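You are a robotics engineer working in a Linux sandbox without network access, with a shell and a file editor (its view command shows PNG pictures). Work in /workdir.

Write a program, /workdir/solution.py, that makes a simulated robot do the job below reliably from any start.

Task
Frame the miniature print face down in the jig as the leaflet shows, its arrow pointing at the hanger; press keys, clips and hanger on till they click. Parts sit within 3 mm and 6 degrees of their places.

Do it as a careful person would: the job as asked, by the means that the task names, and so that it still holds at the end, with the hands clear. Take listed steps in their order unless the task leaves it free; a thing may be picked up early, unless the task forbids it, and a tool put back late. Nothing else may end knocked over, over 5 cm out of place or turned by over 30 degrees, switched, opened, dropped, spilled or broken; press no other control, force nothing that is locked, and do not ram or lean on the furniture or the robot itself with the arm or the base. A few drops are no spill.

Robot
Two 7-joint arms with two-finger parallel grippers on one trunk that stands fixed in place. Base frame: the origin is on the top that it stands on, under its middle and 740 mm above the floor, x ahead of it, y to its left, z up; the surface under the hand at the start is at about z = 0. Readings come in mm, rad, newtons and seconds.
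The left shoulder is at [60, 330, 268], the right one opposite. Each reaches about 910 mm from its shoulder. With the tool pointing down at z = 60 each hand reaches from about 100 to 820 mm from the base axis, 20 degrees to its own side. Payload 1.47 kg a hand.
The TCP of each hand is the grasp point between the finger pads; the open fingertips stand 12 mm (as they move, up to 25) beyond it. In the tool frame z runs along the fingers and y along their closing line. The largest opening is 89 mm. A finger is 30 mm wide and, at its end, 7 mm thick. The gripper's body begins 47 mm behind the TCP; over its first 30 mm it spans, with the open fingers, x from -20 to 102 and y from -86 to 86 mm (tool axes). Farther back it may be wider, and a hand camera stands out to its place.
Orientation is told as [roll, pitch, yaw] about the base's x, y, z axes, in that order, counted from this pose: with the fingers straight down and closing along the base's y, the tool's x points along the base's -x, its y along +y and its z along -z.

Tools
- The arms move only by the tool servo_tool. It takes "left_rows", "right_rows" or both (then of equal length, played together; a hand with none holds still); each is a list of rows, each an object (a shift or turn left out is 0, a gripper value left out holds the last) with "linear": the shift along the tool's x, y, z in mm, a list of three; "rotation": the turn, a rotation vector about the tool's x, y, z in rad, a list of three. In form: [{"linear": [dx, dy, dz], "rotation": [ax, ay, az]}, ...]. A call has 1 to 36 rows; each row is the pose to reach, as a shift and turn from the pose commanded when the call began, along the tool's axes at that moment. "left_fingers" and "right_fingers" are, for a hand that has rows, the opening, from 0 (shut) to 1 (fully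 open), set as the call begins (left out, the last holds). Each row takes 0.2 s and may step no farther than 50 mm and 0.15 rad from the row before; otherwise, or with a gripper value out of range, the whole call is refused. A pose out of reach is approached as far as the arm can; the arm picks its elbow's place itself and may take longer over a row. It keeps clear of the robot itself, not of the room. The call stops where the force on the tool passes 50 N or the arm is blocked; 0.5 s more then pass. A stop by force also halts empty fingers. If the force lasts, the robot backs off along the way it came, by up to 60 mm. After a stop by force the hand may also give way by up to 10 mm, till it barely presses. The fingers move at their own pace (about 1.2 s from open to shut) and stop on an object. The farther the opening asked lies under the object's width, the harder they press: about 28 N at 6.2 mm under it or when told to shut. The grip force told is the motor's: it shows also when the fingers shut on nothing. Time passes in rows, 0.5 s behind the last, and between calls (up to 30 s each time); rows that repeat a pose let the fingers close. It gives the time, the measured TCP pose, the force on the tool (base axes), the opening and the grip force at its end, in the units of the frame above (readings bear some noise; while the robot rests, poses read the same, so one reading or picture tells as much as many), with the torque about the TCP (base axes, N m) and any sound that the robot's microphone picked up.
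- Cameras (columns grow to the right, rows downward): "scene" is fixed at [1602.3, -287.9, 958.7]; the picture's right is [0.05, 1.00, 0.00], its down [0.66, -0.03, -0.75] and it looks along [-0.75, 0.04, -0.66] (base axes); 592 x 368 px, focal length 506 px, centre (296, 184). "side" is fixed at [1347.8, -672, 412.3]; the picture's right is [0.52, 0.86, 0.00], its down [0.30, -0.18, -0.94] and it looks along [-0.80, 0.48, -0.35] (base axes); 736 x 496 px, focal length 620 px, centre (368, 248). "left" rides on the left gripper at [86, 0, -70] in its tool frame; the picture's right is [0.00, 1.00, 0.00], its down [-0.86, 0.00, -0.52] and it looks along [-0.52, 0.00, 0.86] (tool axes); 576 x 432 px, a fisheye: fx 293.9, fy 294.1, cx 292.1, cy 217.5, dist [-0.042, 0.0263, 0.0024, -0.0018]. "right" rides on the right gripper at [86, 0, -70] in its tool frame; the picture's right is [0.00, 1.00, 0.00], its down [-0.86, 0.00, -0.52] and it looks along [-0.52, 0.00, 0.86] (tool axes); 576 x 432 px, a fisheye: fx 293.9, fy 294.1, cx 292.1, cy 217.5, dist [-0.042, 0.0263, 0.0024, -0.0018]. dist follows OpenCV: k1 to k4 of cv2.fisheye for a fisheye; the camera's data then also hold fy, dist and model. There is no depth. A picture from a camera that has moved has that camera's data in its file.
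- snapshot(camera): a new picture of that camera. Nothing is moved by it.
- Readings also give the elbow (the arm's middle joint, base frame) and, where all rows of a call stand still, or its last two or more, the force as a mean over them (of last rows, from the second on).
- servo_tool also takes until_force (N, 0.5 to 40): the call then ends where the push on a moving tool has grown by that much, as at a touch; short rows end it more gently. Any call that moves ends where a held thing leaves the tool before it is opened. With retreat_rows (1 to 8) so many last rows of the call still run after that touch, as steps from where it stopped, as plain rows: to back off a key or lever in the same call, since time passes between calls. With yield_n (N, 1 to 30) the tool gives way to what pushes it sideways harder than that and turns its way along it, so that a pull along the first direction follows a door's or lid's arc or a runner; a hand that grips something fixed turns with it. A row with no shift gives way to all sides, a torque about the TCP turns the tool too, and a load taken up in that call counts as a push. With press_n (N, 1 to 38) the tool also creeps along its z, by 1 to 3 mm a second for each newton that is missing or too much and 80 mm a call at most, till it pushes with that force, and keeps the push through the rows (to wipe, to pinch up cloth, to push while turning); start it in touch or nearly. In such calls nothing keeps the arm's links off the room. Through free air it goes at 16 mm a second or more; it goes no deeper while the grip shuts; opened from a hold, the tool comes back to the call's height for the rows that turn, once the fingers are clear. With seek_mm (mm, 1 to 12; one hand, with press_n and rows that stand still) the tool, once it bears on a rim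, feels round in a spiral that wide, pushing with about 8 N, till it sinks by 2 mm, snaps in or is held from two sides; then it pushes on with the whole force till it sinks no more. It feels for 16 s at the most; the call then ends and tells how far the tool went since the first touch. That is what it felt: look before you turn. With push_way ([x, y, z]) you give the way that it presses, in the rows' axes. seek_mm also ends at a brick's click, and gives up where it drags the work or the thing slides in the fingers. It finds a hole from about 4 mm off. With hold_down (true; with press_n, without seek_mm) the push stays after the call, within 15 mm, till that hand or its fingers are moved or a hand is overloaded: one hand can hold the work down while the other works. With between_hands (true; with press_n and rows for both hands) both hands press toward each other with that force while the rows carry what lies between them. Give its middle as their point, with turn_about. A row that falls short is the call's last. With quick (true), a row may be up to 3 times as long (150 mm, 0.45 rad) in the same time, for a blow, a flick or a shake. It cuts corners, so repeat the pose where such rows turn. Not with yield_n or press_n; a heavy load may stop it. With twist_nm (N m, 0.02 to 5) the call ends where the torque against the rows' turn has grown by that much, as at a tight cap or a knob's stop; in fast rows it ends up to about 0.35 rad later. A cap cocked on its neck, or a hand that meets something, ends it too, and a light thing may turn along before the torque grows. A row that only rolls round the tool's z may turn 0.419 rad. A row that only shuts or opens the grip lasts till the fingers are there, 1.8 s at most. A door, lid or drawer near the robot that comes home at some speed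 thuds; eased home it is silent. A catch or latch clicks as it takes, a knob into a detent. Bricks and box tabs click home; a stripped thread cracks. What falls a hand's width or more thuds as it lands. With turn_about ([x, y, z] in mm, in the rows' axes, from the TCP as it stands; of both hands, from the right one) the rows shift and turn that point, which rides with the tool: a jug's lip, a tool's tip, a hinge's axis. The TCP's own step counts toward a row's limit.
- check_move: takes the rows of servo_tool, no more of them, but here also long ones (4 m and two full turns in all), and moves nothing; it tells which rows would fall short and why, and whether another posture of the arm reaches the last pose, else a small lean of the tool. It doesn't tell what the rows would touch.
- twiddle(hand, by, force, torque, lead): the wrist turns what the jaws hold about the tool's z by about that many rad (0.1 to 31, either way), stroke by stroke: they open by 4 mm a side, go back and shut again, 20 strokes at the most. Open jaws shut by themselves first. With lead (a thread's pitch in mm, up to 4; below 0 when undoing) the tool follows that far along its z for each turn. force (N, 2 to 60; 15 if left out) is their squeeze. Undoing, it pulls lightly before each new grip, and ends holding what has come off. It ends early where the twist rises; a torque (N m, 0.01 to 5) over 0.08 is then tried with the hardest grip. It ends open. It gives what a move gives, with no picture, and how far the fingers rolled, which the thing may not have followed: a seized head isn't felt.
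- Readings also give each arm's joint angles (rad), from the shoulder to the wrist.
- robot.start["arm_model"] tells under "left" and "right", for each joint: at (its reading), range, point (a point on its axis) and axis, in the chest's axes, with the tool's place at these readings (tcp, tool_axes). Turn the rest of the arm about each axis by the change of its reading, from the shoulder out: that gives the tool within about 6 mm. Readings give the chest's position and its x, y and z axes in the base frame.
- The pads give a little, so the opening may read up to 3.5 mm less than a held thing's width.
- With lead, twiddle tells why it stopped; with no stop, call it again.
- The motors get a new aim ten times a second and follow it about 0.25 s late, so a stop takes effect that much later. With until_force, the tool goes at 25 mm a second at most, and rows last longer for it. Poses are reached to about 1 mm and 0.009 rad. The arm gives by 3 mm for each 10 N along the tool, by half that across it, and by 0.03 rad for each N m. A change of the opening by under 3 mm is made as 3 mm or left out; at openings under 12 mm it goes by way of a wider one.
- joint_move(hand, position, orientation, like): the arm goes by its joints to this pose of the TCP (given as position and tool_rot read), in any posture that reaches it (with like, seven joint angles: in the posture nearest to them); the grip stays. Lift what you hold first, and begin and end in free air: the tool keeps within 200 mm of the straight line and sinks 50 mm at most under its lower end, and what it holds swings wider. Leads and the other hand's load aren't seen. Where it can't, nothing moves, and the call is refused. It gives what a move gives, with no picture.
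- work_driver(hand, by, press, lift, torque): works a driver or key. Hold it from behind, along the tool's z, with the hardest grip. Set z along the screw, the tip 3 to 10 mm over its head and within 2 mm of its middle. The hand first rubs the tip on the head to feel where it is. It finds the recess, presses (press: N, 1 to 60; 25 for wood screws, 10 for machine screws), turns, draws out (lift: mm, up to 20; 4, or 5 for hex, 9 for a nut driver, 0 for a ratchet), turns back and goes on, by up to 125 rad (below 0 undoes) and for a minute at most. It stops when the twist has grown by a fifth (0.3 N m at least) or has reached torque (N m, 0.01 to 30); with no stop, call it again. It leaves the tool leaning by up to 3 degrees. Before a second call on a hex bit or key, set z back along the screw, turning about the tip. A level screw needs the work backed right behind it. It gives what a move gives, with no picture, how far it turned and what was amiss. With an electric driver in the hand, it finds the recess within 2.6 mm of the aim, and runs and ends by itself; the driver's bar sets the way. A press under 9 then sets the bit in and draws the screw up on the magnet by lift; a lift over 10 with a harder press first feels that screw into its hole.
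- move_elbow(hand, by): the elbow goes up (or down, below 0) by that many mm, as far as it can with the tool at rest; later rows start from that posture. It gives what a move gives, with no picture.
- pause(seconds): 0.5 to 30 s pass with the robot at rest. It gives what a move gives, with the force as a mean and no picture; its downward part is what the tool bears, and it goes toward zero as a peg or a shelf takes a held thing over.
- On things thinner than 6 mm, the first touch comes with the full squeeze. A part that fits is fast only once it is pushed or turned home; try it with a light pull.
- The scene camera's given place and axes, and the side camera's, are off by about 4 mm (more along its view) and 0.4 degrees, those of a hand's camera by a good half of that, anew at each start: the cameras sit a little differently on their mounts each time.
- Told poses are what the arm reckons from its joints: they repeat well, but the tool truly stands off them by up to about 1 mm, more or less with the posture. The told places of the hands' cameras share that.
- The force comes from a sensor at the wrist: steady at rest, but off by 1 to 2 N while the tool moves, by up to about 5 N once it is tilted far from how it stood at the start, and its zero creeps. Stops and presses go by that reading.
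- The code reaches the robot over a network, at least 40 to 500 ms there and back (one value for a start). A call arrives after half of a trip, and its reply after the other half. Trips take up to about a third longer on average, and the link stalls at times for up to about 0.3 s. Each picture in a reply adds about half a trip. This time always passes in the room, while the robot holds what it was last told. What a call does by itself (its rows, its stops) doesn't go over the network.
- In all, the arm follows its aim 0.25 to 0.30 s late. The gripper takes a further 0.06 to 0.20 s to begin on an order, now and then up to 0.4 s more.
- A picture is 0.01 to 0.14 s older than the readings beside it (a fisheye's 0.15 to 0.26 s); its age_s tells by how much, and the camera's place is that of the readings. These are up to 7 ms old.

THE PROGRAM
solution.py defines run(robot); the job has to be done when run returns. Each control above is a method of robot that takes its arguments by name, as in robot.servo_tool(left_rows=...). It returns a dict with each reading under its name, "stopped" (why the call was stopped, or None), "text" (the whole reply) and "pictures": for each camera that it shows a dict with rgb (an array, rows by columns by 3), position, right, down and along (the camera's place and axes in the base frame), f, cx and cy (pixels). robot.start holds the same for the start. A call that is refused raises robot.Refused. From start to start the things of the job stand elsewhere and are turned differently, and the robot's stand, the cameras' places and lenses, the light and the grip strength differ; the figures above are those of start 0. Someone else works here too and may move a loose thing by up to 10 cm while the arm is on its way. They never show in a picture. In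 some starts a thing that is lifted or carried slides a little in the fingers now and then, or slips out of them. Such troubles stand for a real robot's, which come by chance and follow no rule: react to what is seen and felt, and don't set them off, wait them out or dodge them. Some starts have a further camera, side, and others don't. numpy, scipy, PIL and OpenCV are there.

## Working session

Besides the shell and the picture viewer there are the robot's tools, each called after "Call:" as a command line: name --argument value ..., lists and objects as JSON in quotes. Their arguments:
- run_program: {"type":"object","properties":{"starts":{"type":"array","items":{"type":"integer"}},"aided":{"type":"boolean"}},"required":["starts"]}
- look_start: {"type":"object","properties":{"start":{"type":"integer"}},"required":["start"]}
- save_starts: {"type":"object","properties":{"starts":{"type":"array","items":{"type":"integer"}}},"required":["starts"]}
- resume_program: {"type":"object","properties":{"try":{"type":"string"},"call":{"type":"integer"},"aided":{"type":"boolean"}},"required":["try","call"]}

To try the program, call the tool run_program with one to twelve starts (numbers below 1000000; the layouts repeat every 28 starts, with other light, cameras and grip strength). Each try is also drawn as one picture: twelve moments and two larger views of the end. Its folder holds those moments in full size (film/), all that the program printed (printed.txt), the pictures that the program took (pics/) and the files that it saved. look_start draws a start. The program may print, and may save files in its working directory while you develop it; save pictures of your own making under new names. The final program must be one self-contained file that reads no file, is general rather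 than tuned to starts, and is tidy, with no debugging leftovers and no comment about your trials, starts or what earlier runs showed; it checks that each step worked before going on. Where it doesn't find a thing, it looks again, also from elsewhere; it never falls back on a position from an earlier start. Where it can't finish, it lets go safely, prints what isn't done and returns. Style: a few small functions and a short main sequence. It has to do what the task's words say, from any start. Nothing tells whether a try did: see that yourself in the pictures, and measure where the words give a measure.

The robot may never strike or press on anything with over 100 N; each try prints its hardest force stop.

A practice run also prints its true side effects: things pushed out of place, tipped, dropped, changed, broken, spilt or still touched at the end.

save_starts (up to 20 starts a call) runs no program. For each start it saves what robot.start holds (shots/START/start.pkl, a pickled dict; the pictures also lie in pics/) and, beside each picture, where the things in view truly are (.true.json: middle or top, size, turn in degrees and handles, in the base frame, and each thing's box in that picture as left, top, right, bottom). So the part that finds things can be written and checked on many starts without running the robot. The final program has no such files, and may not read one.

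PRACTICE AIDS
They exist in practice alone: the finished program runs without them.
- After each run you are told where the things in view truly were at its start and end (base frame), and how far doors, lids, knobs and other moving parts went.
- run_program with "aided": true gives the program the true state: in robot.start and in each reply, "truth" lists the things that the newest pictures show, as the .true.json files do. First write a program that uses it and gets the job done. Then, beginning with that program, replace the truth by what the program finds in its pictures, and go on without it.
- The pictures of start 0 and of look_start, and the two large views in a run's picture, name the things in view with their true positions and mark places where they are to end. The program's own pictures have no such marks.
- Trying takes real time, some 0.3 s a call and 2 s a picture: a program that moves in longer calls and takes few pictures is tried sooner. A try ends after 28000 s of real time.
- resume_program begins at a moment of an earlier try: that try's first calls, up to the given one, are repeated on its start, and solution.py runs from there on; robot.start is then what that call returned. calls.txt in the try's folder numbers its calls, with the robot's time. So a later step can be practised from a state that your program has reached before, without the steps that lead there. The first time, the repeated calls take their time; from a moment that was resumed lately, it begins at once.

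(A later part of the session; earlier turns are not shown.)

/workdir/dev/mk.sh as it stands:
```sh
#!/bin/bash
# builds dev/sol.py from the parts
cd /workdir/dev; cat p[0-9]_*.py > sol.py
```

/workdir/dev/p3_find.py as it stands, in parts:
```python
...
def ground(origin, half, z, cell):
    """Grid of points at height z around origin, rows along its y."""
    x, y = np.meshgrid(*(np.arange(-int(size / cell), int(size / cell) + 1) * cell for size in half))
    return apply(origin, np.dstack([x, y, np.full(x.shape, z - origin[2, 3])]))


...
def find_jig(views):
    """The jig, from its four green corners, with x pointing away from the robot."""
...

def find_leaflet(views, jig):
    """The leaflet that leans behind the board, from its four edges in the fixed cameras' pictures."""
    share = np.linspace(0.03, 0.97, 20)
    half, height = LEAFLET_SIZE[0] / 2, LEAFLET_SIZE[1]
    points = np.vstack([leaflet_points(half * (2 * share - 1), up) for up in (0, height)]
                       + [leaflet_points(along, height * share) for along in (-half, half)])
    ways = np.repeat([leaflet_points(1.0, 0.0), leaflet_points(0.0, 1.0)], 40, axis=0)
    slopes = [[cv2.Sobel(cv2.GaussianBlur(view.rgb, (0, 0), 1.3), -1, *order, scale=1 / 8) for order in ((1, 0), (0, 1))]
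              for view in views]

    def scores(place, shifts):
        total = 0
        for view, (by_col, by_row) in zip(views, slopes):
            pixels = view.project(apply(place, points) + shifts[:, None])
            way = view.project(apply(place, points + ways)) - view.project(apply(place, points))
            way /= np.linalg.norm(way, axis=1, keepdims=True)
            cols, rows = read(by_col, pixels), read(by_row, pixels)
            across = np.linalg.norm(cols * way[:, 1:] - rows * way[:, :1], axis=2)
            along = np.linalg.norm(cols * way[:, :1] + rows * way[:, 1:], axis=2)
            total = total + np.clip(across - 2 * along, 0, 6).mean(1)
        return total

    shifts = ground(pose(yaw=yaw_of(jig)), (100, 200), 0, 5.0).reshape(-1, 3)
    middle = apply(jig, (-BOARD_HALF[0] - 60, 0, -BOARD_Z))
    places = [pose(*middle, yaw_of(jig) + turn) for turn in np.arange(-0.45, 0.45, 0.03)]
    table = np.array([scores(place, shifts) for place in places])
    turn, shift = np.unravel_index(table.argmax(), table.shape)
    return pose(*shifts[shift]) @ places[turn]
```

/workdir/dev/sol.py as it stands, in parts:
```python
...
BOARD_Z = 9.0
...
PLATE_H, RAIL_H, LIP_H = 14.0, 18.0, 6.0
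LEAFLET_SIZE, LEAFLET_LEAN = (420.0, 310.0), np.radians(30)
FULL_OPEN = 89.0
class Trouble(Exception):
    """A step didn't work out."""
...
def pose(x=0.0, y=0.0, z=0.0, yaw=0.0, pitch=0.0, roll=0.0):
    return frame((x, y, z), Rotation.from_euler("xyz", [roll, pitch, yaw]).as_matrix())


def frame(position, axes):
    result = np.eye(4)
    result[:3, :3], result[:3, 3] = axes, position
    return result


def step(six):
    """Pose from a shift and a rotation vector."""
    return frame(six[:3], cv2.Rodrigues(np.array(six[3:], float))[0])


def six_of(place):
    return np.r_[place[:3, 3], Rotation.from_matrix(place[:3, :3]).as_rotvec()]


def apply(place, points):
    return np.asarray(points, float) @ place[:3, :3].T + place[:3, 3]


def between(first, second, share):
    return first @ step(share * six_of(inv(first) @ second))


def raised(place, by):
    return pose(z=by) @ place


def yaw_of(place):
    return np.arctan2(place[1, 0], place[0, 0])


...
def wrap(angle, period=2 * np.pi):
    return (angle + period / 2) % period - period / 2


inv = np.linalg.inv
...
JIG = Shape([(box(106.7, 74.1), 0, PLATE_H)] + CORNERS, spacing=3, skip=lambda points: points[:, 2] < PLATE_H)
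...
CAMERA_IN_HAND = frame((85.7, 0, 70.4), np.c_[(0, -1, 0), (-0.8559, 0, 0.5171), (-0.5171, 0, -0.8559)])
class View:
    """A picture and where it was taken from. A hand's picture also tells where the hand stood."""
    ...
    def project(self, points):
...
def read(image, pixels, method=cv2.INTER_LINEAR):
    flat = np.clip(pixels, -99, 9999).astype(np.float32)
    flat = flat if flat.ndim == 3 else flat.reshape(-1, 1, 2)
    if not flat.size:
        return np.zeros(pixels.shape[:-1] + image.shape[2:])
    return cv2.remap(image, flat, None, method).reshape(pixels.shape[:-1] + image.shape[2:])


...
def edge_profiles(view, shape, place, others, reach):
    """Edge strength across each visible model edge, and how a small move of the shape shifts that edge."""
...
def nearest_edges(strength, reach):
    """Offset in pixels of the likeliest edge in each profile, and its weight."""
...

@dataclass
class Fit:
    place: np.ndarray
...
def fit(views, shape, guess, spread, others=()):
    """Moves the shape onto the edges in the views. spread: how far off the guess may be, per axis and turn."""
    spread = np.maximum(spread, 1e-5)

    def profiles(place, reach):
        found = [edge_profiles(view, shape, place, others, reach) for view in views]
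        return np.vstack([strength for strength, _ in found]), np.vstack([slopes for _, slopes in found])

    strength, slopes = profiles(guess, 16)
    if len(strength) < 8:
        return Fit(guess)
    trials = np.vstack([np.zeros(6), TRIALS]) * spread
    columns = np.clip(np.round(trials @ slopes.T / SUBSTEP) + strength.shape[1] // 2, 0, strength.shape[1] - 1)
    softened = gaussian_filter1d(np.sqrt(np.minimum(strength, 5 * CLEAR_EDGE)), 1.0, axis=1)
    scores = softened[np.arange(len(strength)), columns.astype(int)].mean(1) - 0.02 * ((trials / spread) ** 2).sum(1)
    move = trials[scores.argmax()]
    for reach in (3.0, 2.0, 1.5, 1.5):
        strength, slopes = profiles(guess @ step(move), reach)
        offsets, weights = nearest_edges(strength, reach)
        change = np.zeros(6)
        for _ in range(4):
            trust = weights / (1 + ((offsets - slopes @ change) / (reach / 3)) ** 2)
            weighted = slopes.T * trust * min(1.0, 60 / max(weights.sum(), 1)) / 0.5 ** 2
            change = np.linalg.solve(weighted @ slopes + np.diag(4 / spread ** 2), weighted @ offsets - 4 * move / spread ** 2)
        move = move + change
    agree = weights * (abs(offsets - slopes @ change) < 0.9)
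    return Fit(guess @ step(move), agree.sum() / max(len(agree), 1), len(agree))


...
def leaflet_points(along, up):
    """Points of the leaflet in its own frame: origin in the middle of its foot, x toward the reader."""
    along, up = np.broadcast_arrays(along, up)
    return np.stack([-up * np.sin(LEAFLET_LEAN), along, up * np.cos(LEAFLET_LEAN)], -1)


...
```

```bash
cd /workdir/dev; cat > p4_arm.py <<'E'


# ---------------------------------------------------------------- arms

HAND_TO_TOOL = np.diag([1.0, -1.0, -1.0, 1.0])
ROW_TIME = 0.2
HAND_BALLS = np.array([(0, 55, 62, 34), (0, -55, 62, 34), (0, 0, 110, 55), (82, 0, 76, 30), (50, 0, 90, 36),
                       (0, 45, 20, 18), (0, -45, 20, 18)], float)


class Arm:
    """One arm: its model, its last readings and the pose that it was last told to take."""

    def __init__(self, robot, side, leaflet):
        self.robot, self.side, self.leaflet = robot, side, leaflet
        self.model = {name: np.array(value) for name, value in robot.start["arm_model"][side].items()}
        self.chest = frame(robot.start["chest position"], np.transpose(robot.start["chest axes"]))
        self.shoulder = apply(self.chest, self.model["point"][0])
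        self.mount = CAMERA_IN_HAND
        self._note(robot.start)
        self.goal = self.hand

    def _note(self, reply):
        self.text, self.stopped = reply["text"], reply["stopped"]
        self.joints = np.array(reply[self.side + "_joint angles"])
        self.opening = reply[self.side + "_gripper_width"]
        self.squeeze = reply[self.side + "_finger_force"]
        self.force = np.array(reply[self.side + "_contact_force"])
        roll, pitch, yaw = reply[self.side + "_tool_rot"]
        self.hand = pose(*reply[self.side + "_position"], yaw, pitch, roll) @ pose(yaw=np.pi)

    def _chain(self, joints):
        """Points and axes of the joints, and the hand's pose."""
        link, points, axes = self.chest, [], []
        for point, axis, turn in zip(self.model["point"], self.model["axis"], joints - self.model["at"]):
            points.append(apply(link, point))
            axes.append(link[:3, :3] @ axis)
            rotation = cv2.Rodrigues(axis * turn)[0]
            link = link @ frame(point - rotation @ point, rotation)
        tool = frame(self.model["tcp"], self.model["tool_axes"].T)
        return np.array(points), np.array(axes), link @ tool @ HAND_TO_TOOL

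    def _solve(self, hand, joints):
        """Joint angles for a pose, with the upper arm's twist left as it is. None if out of reach."""
        for _ in range(40):
            points, axes, now = self._chain(joints)
            miss = np.r_[(hand - now)[:3, 3] / 300, cv2.Rodrigues(hand[:3, :3] @ now[:3, :3].T)[0].ravel()]
            if np.linalg.norm(miss) < 1e-3:
                middle = self.model["range"].mean(1)
                joints = middle + wrap(joints - middle)
                inside = (abs(joints - middle) < self.model["range"][:, 1] - middle - 0.06).all()
                return joints if inside and joints[3] > 0.7 else None
            slopes = np.c_[np.cross(axes, now[:3, 3] - points) / 300, axes].T * (np.arange(7) != 2)
            change = slopes.T @ np.linalg.solve(slopes @ slopes.T + 1e-3 * np.eye(6), miss)
            joints = joints + change / max(1, 2 * abs(change).max())
        return None

    def clearance(self, joints):
        """Gap between the arm and the leaflet, the trunk's pole or the board."""
        points, axes, hand = self._chain(joints)
        root = points[4] + axes[4] * ((points[3] - points[4]) @ axes[4])
        limbs = ((points[0], points[2], 58), (points[2], points[3], 80), (root, points[4], 55),
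                 (points[4], points[4], 78), (points[4], points[6], 55))
        balls = np.vstack([np.c_[np.linspace(start, end, 8), np.full(8, radius)] for start, end, radius in limbs]
                          + [np.c_[apply(hand, HAND_BALLS[:, :3]), HAND_BALLS[:, 3]]])
        local = apply(inv(self.leaflet), balls[:, :3])
        nearest = leaflet_points(np.clip(local[:, 1], -LEAFLET_SIZE[0] / 2, LEAFLET_SIZE[0] / 2),
                                 np.clip(local @ leaflet_points(0.0, 1.0), 0, LEAFLET_SIZE[1]))
        gaps = np.min([np.linalg.norm(local - nearest, axis=1), np.hypot(*balls[:, :2].T) - 45], 0) - balls[:, 3]
        return min(gaps.min(), (balls[:-2, 2] - balls[:-2, 3]).min() - BOARD_Z)

    def posture(self, hand, twists=(0.0,)):
        """The elbow-up posture for a pose that keeps clear of the room, or None."""
        sign = 1 if self.side == "right" else -1
        bearing = np.arctan2(*(hand[:2, 3] - self.shoulder[:2])[::-1])
        seeds = [np.array([sign * bearing - twist, 0.3, twist, 1.9, 0, 1.0, sign * wrap(bearing - yaw_of(hand))])
                 for twist in twists]
        found = [joints for joints in (self._solve(hand, seed) for seed in seeds) if joints is not None]
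        best = max(found, key=lambda joints: min(self.clearance(joints), 60), default=None)
        return best if best is not None and self.clearance(best) > 5 else None

    def glide(self, target, speed=150.0, hold=0, opening=None, **options):
        """Straight move at about that many mm a second, then so many rows at rest."""
        while True:
            move = six_of(inv(self.goal @ HAND_TO_TOOL) @ target @ HAND_TO_TOOL)
            count = int(max(np.linalg.norm(move[:3]) / (speed * ROW_TIME), np.linalg.norm(move[3:]) / 0.13)) + 1
            shares = np.minimum(np.arange(1, min(count + hold, 36) + 1) / count, 1)
            rows = [{"linear": list(move[:3] * share), "rotation": list(move[3:] * share)} for share in shares]
            fingers = {} if opening is None else {self.side + "_fingers": float(np.clip(opening / FULL_OPEN, 0, 1))}
            self._note(self.robot.servo_tool(**{self.side + "_rows": rows}, **fingers, **options))
            self.goal = between(self.goal, target, shares[-1])
            if self.stopped or "press_n" in options:
                self.goal = frame(self.hand[:3, 3], self.goal[:3, :3])
            if self.stopped or shares[-1] == 1:
                return not self.stopped

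    def shift(self, x=0.0, y=0.0, z=0.0, **options):
        return self.glide(pose(x, y, z) @ self.goal, **options)

    def set_opening(self, opening):
        self.glide(self.goal, hold=2 + int(abs(opening - self.opening) / 14), opening=opening)

    def travel(self, target, twists=(0.0,), floor=75.0):
        """Goes to a pose by the joints, with the TCP above the floor height on the way."""
        for rise in (0, 30, 60, 100, 160):
            start, end = (raised(place, max(0, floor + rise - place[2, 3])) for place in (self.goal, target))
            first, last = self._solve(start, self.joints), self.posture(end, twists)
            if last is None:
                continue
            path = np.linspace(self.joints if first is None else first, last, 16)[1:]
            if all(self._chain(joints)[2][2, 3] > floor - 3 and self.clearance(joints) > 0 for joints in path):
                break
        else:
            raise Trouble("no clear way for the %s arm" % self.side)
        if start[2, 3] > self.goal[2, 3] + 1:
            self.glide(start)
        angles = Rotation.from_matrix((end @ pose(yaw=np.pi))[:3, :3]).as_euler("xyz")
        self._note(self.robot.joint_move(hand=self.side, position=list(end[:3, 3]), orientation=list(angles), like=list(last)))
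        self.goal = self.hand if self.stopped else end
        if self.stopped or (end[2, 3] > target[2, 3] + 0.1 and not self.glide(target, hold=2)):
            raise Trouble("the %s arm was stopped on its way" % self.side)

    def look(self):
        reply = self.robot.snapshot(camera=self.side)
        return View(reply["pictures"][self.side], self.mount, self.opening)


def camera_pose(point, distance, yaw, lean):
    """Hand pose whose camera looks at the point from the side that yaw tells, leaning so far from the vertical."""
    hand = pose(yaw=yaw, pitch=lean - np.arcsin(-CAMERA_IN_HAND[0, 2]))
    camera = hand @ CAMERA_IN_HAND
    return pose(*(point - camera[:3, 3] - distance * camera[:3, 2])) @ hand
E
./mk.sh
cat > t_arm.py <<'E'
from sol import *
import pickle,time,types
np.set_printoptions(precision=2,suppress=True,linewidth=200)
C=pickle.load(open('coarse.pkl','rb'))
def rob(s): return types.SimpleNamespace(start=pickle.load(open(f'../shots/{s}/start.pkl','rb')))
if __name__=='__main__':
  for s in range(28):
    J,L=C[s];r=Arm(rob(s),'right',L);l=Arm(rob(s),'left',L)
    if s==0: print(r._chain(r.joints)[2]-r.hand,l._chain(l.joints)[2]-l.hand)
    o=[];t=time.time()
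    for y in(280,140,0,-140,-280):
      for x in(-50,110):
        h=camera_pose(apply(J,(x,y,0)),250,yaw_of(J)-np.pi/2,0.15);q=r.posture(h);o.append(-99 if q is None else int(r.clearance(q)))
    p=[]
    for a in range(4):
        h=camera_pose(apply(J,(0,0,20)),190,yaw_of(J)+a*np.pi/2,0.45);q=r.posture(h);p.append(-99 if q is None else int(r.clearance(q)))
    print(s,int(r.clearance(r.joints)),o,p,round(time.time()-t,2))
E
python3 t_arm.py
```

```text
[[ 0.    0.   -0.    0.41]
 [-0.   -0.   -0.    0.28]
 [-0.   -0.   -0.    0.44]
 [ 0.    0.    0.    0.  ]] [[ 0.    0.   -0.    0.48]
 [-0.    0.   -0.    0.33]
 [-0.   -0.   -0.   -0.09]
 [ 0.    0.    0.    0.  ]]
0 87 [95, 107, 107, 107, 107, 106, 107, 98, 95, 76] [107, 106, 106, 107] 0.02
1 61 [61, 61, 61, 61, 61, 60, 61, 51, 50, 30] [61, 61, 61, 61] 0.02
2 5 [5, 5, 5, 5, 5, 5, 5, 5, -99, -99] [5, 5, 5, 5] 0.02
3 77 [77, 77, 77, 77, 77, 77, 77, 71, 68, 57] [77, 77, 77, 77] 0.02
4 60 [60, 60, 60, 60, 60, 58, 60, 49, 49, 25] [60, 60, 60, 60] 0.03
5 -2 [-99, -99, -99, -99, -99, -99, -99, -99, -99, -99] [-99, -99, -99, -99] 0.02
6 43 [43, 43, 43, 43, 43, 43, 43, 37, 34, 24] [43, 43, 43, 43] 0.02
7 23 [23, 23, 23, 23, 23, 23, 23, 23, 23, 22] [23, 23, 23, 23] 0.02
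8 78 [78, 78, 78, 78, 78, 77, 78, 69, 67, 49] [78, 78, 78, 78] 0.02
9 78 [78, 78, 78, 78, 78, 77, 78, 68, 67, 45] [78, 78, 78, 78] 0.02
10 63 [61, 63, 63, 63, 63, 63, 63, 63, 63, 63] [63, 63, 63, 63] 0.02
11 26 [26, 26, 26, 26, 26, 26, 26, 18, 19, -99] [26, 26, 26, 26] 0.02
12 54 [54, 54, 54, 54, 54, 54, 54, 51, 50, 40] [54, 54, 54, 54] 0.02
13 25 [25, 25, 25, 25, 25, 25, 25, 19, 18, 6] [25, 25, 25, 25] 0.02
14 59 [59, 59, 59, 59, 59, 57, 59, 49, 48, 25] [59, 59, 59, 59] 0.02
15 70 [74, 74, 74, 74, 74, 73, 74, 65, 63, 44] [74, 74, 74, 74] 0.02
16 50 [50, 50, 50, 50, 50, 50, 50, 41, 40, 23] [50, 50, 50, 50] 0.02
17 33 [33, 33, 33, 33, 33, 33, 33, 26, 25, 12] [33, 33, 33, 33] 0.02
18 29 [29, 29, 29, 29, 29, 29, 29, 25, 22, 12] [29, 29, 29, 29] 0.02
19 24 [24, 24, 24, 24, 24, 24, 24, 15, 16, -99] [24, 24, 24, 24] 0.02
20 36 [46, 46, 46, 46, 46, 46, 46, 39, 37, 24] [46, 46, 46, 46] 0.02
21 38 [38, 38, 38, 38, 38, 38, 38, 36, 32, 24] [38, 38, 38, 38] 0.02
22 112 [96, 125, 125, 125, 116, 121, 112, 110, 108, 77] [125, 123, 122, 125] 0.02
23 71 [94, 115, 115, 115, 108, 111, 108, 100, 99, 66] [115, 113, 112, 115] 0.02
24 64 [66, 66, 66, 66, 66, 66, 66, 65, 61, 55] [66, 66, 66, 66] 0.02
25 71 [69, 71, 71, 71, 71, 71, 71, 71, 69, 65] [71, 71, 71, 71] 0.02
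26 36 [45, 49, 49, 49, 49, 49, 49, 49, 49, 45] [49, 49, 49, 49] 0.02
27 15 [15, 15, 15, 15, 15, 15, 15, 9, 9, -99] [15, 15, 15, 15] 0.02
```

```bash
cd /workdir/dev; python3 - <<'E'
s=open('p3_find.py').read()
a=s.index("def find_leaflet")
s=s[:a]+'''def find_leaflet(views, jig):
    """The leaflet that leans behind the board, from its four edges."""
    share = np.linspace(0.03, 0.97, 20)
    half, height = LEAFLET_SIZE[0] / 2, LEAFLET_SIZE[1]
    points = np.vstack([leaflet_points(half * (2 * share - 1), up) for up in (0, height)]
                       + [leaflet_points(along, height * share) for along in (-half, half)])
    ways = np.repeat([leaflet_points(1.0, 0.0), leaflet_points(0.0, 1.0)], 40, axis=0)
    middle = apply(jig, (-200, 0, -BOARD_Z))
    shifts = ground(pose(yaw=yaw_of(jig)), (80, 160), 0, 5.0).reshape(-1, 1, 3)
    places = [pose(*middle, yaw_of(jig) + turn) for turn in np.arange(-0.4, 0.4, 0.025)]
    table = np.zeros((len(places), len(shifts)))
    for view in views:
        blur = 4.5 * view.lens["f"] / np.linalg.norm(view.place[:3, 3] - middle)
        soft = cv2.GaussianBlur(view.rgb, (0, 0), blur) * blur / 8
        slopes = [cv2.Sobel(soft, -1, *order) * view.free[..., None] for order in ((1, 0), (0, 1))]
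        for scores, place in zip(table, places):
            way = view.project(apply(place, points + ways)) - view.project(apply(place, points))
            way /= np.linalg.norm(way, axis=1, keepdims=True) + 1e-9
            pixels = view.project(apply(place, points) + shifts)
            by_col, by_row = (read(slope, pixels) for slope in slopes)
            across = np.linalg.norm(by_col * way[:, 1:] - by_row * way[:, :1], axis=2)
            along = np.linalg.norm(by_col * way[:, :1] + by_row * way[:, 1:], axis=2)
            scores += np.clip(across - 2 * along, 0, 8).mean(1)
    turn, shift = np.unravel_index(table.argmax(), table.shape)
    return pose(*shifts[shift, 0]) @ places[turn]
'''
open('p3_find.py','w').write(s)
E
./mk.sh
cat > t_coarse.py <<'E'
from sol import *
import pickle,time
np.set_printoptions(precision=0,suppress=True,linewidth=200)
ims=[];out={}
for s in range(28):
    d=pickle.load(open(f'../shots/{s}/start.pkl','rb'));P=d['pictures'];t=time.time()
    vs=[View(P['scene']),View(P['right'],opening=89),View(P['left'],opening=89)]
    J=find_jig(vs);t1=time.time()-t
    L=find_leaflet(vs,J);L2=find_leaflet(vs+[View(P['side'])],J);r=inv(J)@L
    c=lambda L:apply(L,leaflet_points(210.,310.))
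    print(s,'leaflet',r[:2,3],round(np.degrees(yaw_of(r)),1),c(L),c(L2)-c(L),round(time.time()-t-t1,1))
    out[s]=(J,L2)
    im=P['right']['rgb'][:,:,::-1].copy()
    g=np.linspace(0,1,20);al=np.r_[420*g-210,g*0+210,210-420*g,g*0-210];up=np.r_[0*g,310*g,0*g+310,310-310*g]
    cv2.polylines(im,[vs[1].project(apply(L,leaflet_points(al,up))).round().astype(np.int32)],True,(0,0,255),2)
    ims.append(im)
cv2.imwrite('/tmp/a.png',cv2.resize(np.vstack([np.hstack(ims[i:i+7]) for i in range(0,28,7)]),None,fx=.48,fy=.48,interpolation=cv2.INTER_AREA))
pickle.dump(out,open('coarse.pkl','wb'))
E
python3 t_coarse.py
```

```text
0 leaflet [-190.  -85.] 1.4 [ 194. -425.  268.] [0. 0. 0.] 3.6
1 leaflet [-210.  -50.] -5.7 [ 165. -379.  268.] [-4.  4.  0.] 3.9
2 leaflet [-200.    0.] 0.0 [ 127. -366.  268.] [0. 0. 0.] 4.0
3 leaflet [-195.  -60.] 2.9 [ 172. -414.  268.] [0. 0. 0.] 3.9
4 leaflet [-185.  -25.] -2.9 [ 158. -358.  268.] [ 5.  3. -0.] 3.8
5 leaflet [-190.   10.] 0.0 [ 132. -351.  268.] [8. 6. 0.] 3.9
6 leaflet [-195.  -10.] 4.3 [ 138. -389.  268.] [11. 10.  0.] 4.4
7 leaflet [-185.   -5.] 4.3 [ 101. -407.  268.] [0. 0. 0.] 4.1
8 leaflet [-195.  -50.] 2.9 [ 168. -407.  268.] [0. 0. 0.] 4.0
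9 leaflet [-170.  -55.] 0.0 [ 187. -385.  268.] [15.  6.  0.] 3.8
10 leaflet [-205.  -15.] 7.2 [ 101. -449.  268.] [4. 4. 0.] 4.0
11 leaflet [-185.    5.] 0.0 [ 135. -354.  268.] [16. 13.  0.] 4.0
12 leaflet [-190.  -50.] 5.7 [ 135. -383.  268.] [-11.  -4.   0.] 4.0
13 leaflet [-205.  -15.] -2.9 [ 136. -366.  268.] [ 7. -0.  0.] 4.0
14 leaflet [-190.  -60.] -7.2 [ 188. -367.  268.] [-7. -0.  0.] 4.0
15 leaflet [-180.  -45.] 2.9 [ 175. -393.  268.] [-8. -6.  0.] 3.9
16 leaflet [-180.  -25.] 2.9 [ 160. -377.  268.] [11. 10.  0.] 3.8
17 leaflet [-180.   -5.] 2.9 [ 146. -362.  268.] [0. 0. 0.] 3.9
18 leaflet [-200.  -15.] 0.0 [ 140. -379.  268.] [0. 0. 0.] 3.8
19 leaflet [-170.   15.] 1.4 [ 142. -339.  268.] [ 4. -4.  0.] 3.9
20 leaflet [-165.  -30.] 1.4 [ 175. -370.  268.] [-24.  -4.   0.] 4.0
21 leaflet [-210.   -5.] 5.7 [ 125. -404.  268.] [ 4. 10.  0.] 3.9
22 leaflet [-170.  -90.] 0.0 [ 216. -406.  268.] [-4.  4.  0.] 3.8
23 leaflet [-165.  -95.] 0.0 [ 222. -407.  268.] [0. 0. 0.] 4.0
24 leaflet [-205.  -20.] 10.0 [ 139. -427.  268.] [14.  7.  0.] 3.9
25 leaflet [-200.  -30.] 5.7 [ 111. -448.  268.] [-4.  4.  0.] 3.8
26 leaflet [-185.  -60.] 4.3 [ 111. -421.  268.] [ 8. 14. -0.] 3.7
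27 leaflet [-165.   -5.] -1.4 [ 159. -339.  268.] [0. 0. 0.] 3.8
```

View /tmp/a.png

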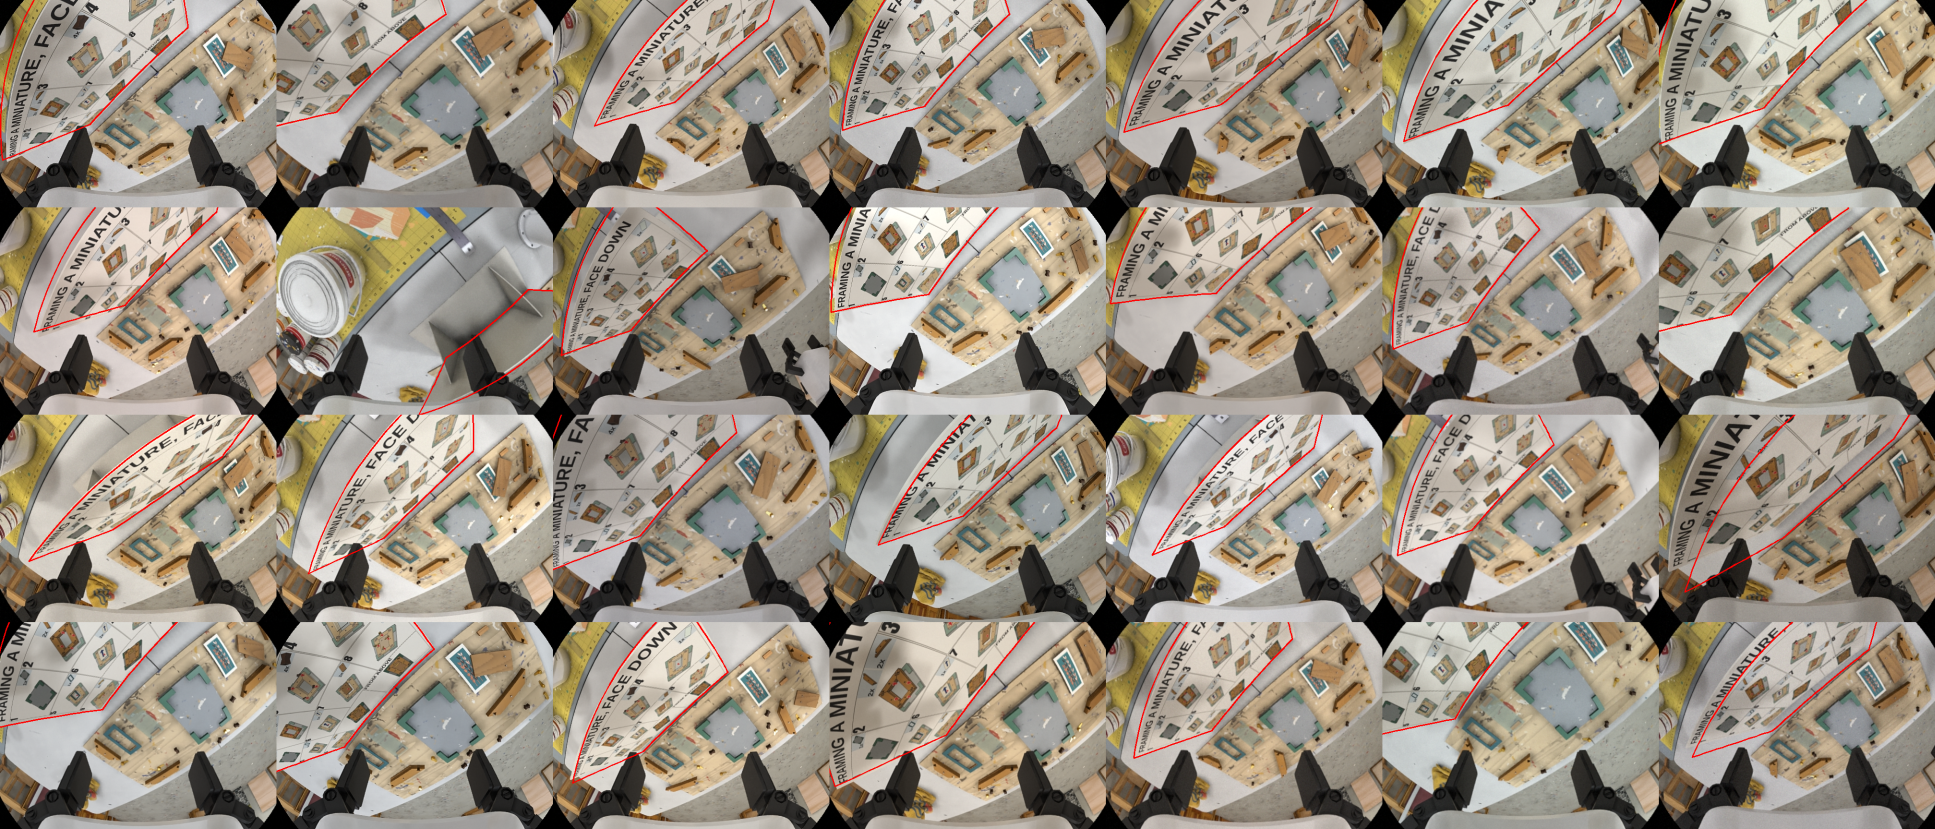

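```bash
cd /workdir/dev; python3 - <<'E'
s=open('p4_arm.py').read()
s=s.replace("limbs = ((points[0], points[2], 58),","limbs = ((0.8 * points[0] + 0.2 * points[2], points[2], 55),")
a=s.index("    def posture");b=s.index("    def glide")
s=s[:a]+'''    def posture(self, hand, twists=TWISTS):
        """The elbow-up posture for a pose that keeps clearest of the room, or None."""
        sign = 1 if self.side == "right" else -1
        bearing = np.arctan2(*(hand[:2, 3] - self.shoulder[:2])[::-1])
        best, widest = None, -25.0
        for twist in twists:
            seed = np.array([sign * bearing - twist, 0.3, twist, 1.9, 0, 1.0, sign * wrap(bearing - yaw_of(hand))])
            joints = self._solve(hand, seed)
            if joints is not None and self.clearance(joints) > widest + 3:
                best, widest = joints, self.clearance(joints)
            if widest > ROOMY:
                break
        return best

    def room(self, hand):
        """The clearance at a pose; very low where it is out of reach."""
        joints = self.posture(hand)
        return -1e3 if joints is None else min(self.clearance(joints), ROOMY)

'''+s[b:]
s=s.replace("ROW_TIME = 0.2\n","ROW_TIME = 0.2\nROOMY = 25.0\nTWISTS = (0.0, -0.4, 0.4, -0.8)\n")
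s=s.replace("def travel(self, target, twists=(0.0,), floor=75.0):","def travel(self, target, twists=TWISTS, floor=75.0):")
s=s.replace("""            if all(self._chain(joints)[2][2, 3] > floor - 3 and self.clearance(joints) > 0 for joints in path):""",
"""            least = min(self.clearance(path[0]), self.clearance(last), ROOMY) - 8
            if all(self._chain(joints)[2][2, 3] > floor - 3 and self.clearance(joints) > least for joints in path):""")
s=s.replace("for rise in (0, 30, 60, 100, 160):","for rise in (0, 25, 50, 90, 150, 220, 300):")
open('p4_arm.py','w').write(s)
E
cat > p5_survey.py <<'E'


# ---------------------------------------------------------------- looking around

def view_of(arm, point, distance, yaw, lean):
    """A picture of the point, from the wanted side or from the nearest one that the arm has room for."""
    options = [camera_pose(point, distance, yaw + turn, lean + more)
               for more in (0, -0.2) for turn in (0, 0.4, -0.4, 0.9, -0.9, 1.6, -1.6)]
    arm.travel(max(options, key=lambda hand: min(arm.room(hand), 15)))
    arm.glide(arm.goal, hold=1)
    return arm.look()


def calibrate(arm, jig):
    """Finds the jig exactly, and how the camera sits on the hand, from pictures of the jig from all sides."""
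    middle = apply(jig, (0, 0, PLATE_H))
    views = [view_of(arm, middle, 180, yaw_of(jig) + turn, 0.45) for turn in np.arange(-2, 2) * np.pi / 2]
    jig = fit(views, JIG, jig, (6, 6, 0, 0, 0, 0.02)).place
    for reach in (7.0, 5.0, 3.0, 2.0, 1.5, 1.5):
        rows = []
        for view in views:
            view.place = view.hand @ arm.mount
            strength, slopes = edge_profiles(view, JIG, jig, (), reach)
            link = inv(jig) @ view.place
            by_mount = np.array([six_of(link @ step(-move) @ inv(link)) / 1e-4 for move in np.eye(6) * 1e-4]).T
            rows.append(np.c_[slopes[:, [0, 1, 5]], slopes @ by_mount, np.transpose(nearest_edges(strength, reach))])
        rows = np.vstack(rows)
        change = robust_solve(rows[:, :9], rows[:, 9], rows[:, 10], reach, np.array([9, 9, 0.1, 3, 3, 3, 0.01, 0.01, 0.01]))
        jig, arm.mount = jig @ pose(change[0], change[1], yaw=change[2]), arm.mount @ step(change[3:])
    return jig


def survey_views(arm, jig):
    spots = [(-50, y) for y in (0, 140, 280)] + [(110, y) for y in (280, 140, 0, -140, -280)] + [(-50, -280), (-50, -140)]
    return [view_of(arm, apply(jig, (x, y, 0)), 250, yaw_of(jig) - np.pi / 2, 0.15) for x, y in spots]
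E
python3 - <<'E'
s=open('p2_view.py').read()
a=s.index("        change = np.zeros(6)\n");b=s.index("        move = move + change")
s=s[:a]+"        change = robust_solve(slopes, offsets, weights, reach, spread / 2, move)\n"+s[b:]
s=s.replace("@dataclass\nclass Fit:",'''def robust_solve(slopes, offsets, weights, reach, sigma, so_far=0.0):
    """The change that best explains the edge offsets, stray edges counting little, within a prior of sigma."""
    change = np.zeros(slopes.shape[1])
    for _ in range(4):
        trust = weights / (1 + ((offsets - slopes @ change) / (reach / 3)) ** 2)
        weighted = slopes.T * trust * min(1.0, 60 / max(weights.sum(), 1)) / 0.5 ** 2
        change = np.linalg.solve(weighted @ slopes + np.diag(sigma ** -2.0), weighted @ offsets - so_far / sigma ** 2)
    return change


@dataclass
class Fit:''')
open('p2_view.py','w').write(s)
E
./mk.sh; cp sol.py ../solution.py; cat >> ../solution.py <<'E'

def run(robot):
    np.set_printoptions(precision=2,suppress=True,linewidth=200)
    views=[View(p,opening=FULL_OPEN if n in('left','right') else None) for n,p in robot.start['pictures'].items()]
    jig=find_jig(views);leaflet=find_leaflet(views,jig)
    right,left=Arm(robot,'right',leaflet),Arm(robot,'left',leaflet)
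    note=Arm._note
    def n2(s,r):
        note(s,r)
        if 'leant' in s.text or s.stopped: print('!!',s.joints,s.clearance(s.joints),[l[:100] for l in s.text.split('\n') if 'leant' in l or 'stopped' in l])
    Arm._note=n2
    left.travel(pose(350,330,330,yaw=np.pi*1.4),floor=200)
    jig=calibrate(right,jig)
    survey_views(right,jig)
    print(jig[:3,3],np.degrees(yaw_of(jig)),six_of(inv(CAMERA_IN_HAND)@right.mount)*[1,1,1,100,100,100])
    import pickle;pickle.dump((jig,leaflet,right.mount),open('cal.pkl','wb'))
E
python3 - <<'E'
import sys;sys.path.insert(0,'/workdir/dev')
from t_arm import *
class Fake:
    def __init__(s,n): s.start=rob(n).start;s.last=dict(s.start);s.n=0
    def servo_tool(s,**k): s.n+=1;return s.last
    def joint_move(s,hand,position,orientation,like): s.last[hand+'_joint angles']=like;s.log.append(int(s.arms[hand].clearance(np.array(like))));return s.last
    def snapshot(s,camera): return s.start
for n in range(28):
    f=Fake(n);J,L=C[n];f.log=[];r,l=Arm(f,'right',L),Arm(f,'left',L);f.arms=dict(right=r,left=l)
    try:
        l.travel(pose(350,330,330,yaw=np.pi*1.4),floor=200)
        for t in np.arange(-2,2)*np.pi/2: view_of(r,apply(J,(0,0,14)),180,yaw_of(J)+t,.45)
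        survey_views(r,J)
    except Trouble as e: print(e)
    print(n,f.log,f.n)
E
```

```text
0 [213, 110, 113, 113, 110, 125, 125, 95, 119, 116, 111, 100, 78, 97, 114] 14
1 [213, 59, 63, 63, 60, 76, 78, 71, 68, 65, 59, 48, 29, 46, 64] 14
2 [213, 32, 35, 35, 32, 46, 47, 41, 39, 37, 32, 27, 15, 25, 36] 14
3 [213, 87, 90, 90, 87, 102, 101, 91, 96, 93, 88, 78, 60, 74, 91] 14
4 [213, 54, 58, 59, 55, 73, 76, 69, 62, 60, 54, 42, 25, 42, 60] 14
5 [212, 33, 37, 37, 34, 51, 55, 49, 40, 38, 32, 28, 16, 21, 39] 14
6 [213, 52, 55, 55, 52, 68, 69, 62, 60, 58, 52, 41, 29, 39, 56] 14
7 [213, 47, 48, 48, 47, 54, 45, 34, 50, 49, 48, 43, 33, 37, 49] 14
8 [213, 88, 84, 84, 81, 95, 95, 88, 90, 87, 82, 71, 53, 67, 84] 15
9 [213, 95, 98, 99, 95, 113, 116, 93, 103, 100, 94, 82, 55, 81, 100] 14
10 [213, 80, 81, 81, 79, 85, 76, 64, 83, 82, 81, 77, 67, 70, 81] 14
11 [213, 42, 46, 47, 43, 61, 65, 59, 49, 47, 41, 29, 23, 30, 48] 14
12 [213, 44, 46, 47, 44, 54, 50, 44, 51, 48, 44, 37, 32, 35, 48] 14
13 [213, 43, 46, 46, 43, 59, 60, 54, 50, 48, 43, 31, 23, 30, 47] 14
14 [213, 72, 76, 77, 73, 91, 94, 88, 81, 78, 72, 60, 35, 59, 78] 14
15 [213, 76, 79, 79, 76, 91, 91, 84, 85, 82, 76, 65, 47, 62, 80] 14
16 [213, 64, 68, 68, 64, 82, 85, 78, 72, 70, 64, 52, 30, 51, 69] 14
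17 [213, 42, 46, 46, 43, 59, 61, 55, 50, 48, 42, 31, 21, 30, 47] 14
18 [213, 46, 49, 49, 46, 61, 62, 54, 54, 52, 47, 36, 25, 33, 50] 14
19 [213, 37, 41, 41, 38, 56, 60, 54, 44, 42, 36, 27, 19, 25, 43] 14
20 [213, 52, 55, 55, 52, 68, 70, 63, 60, 57, 52, 40, 27, 38, 56] 14
21 [213, 48, 50, 50, 48, 60, 59, 52, 56, 54, 49, 40, 32, 35, 51] 14
22 [213, 113, 116, 116, 113, 130, 132, 96, 122, 119, 113, 101, 72, 99, 117] 14
23 [213, 122, 125, 125, 122, 125, 137, 94, 131, 128, 122, 110, 80, 108, 125] 14
24 [213, 79, 81, 82, 79, 91, 90, 83, 88, 85, 81, 71, 56, 66, 82] 14
25 [213, 80, 81, 81, 80, 86, 76, 64, 83, 82, 81, 76, 67, 70, 81] 14
26 [213, 57, 58, 59, 57, 65, 54, 45, 59, 57, 56, 51, 40, 48, 61] 14
27 [213, 48, 52, 52, 48, 67, 72, 66, 55, 53, 47, 34, 19, 36, 54] 14
```

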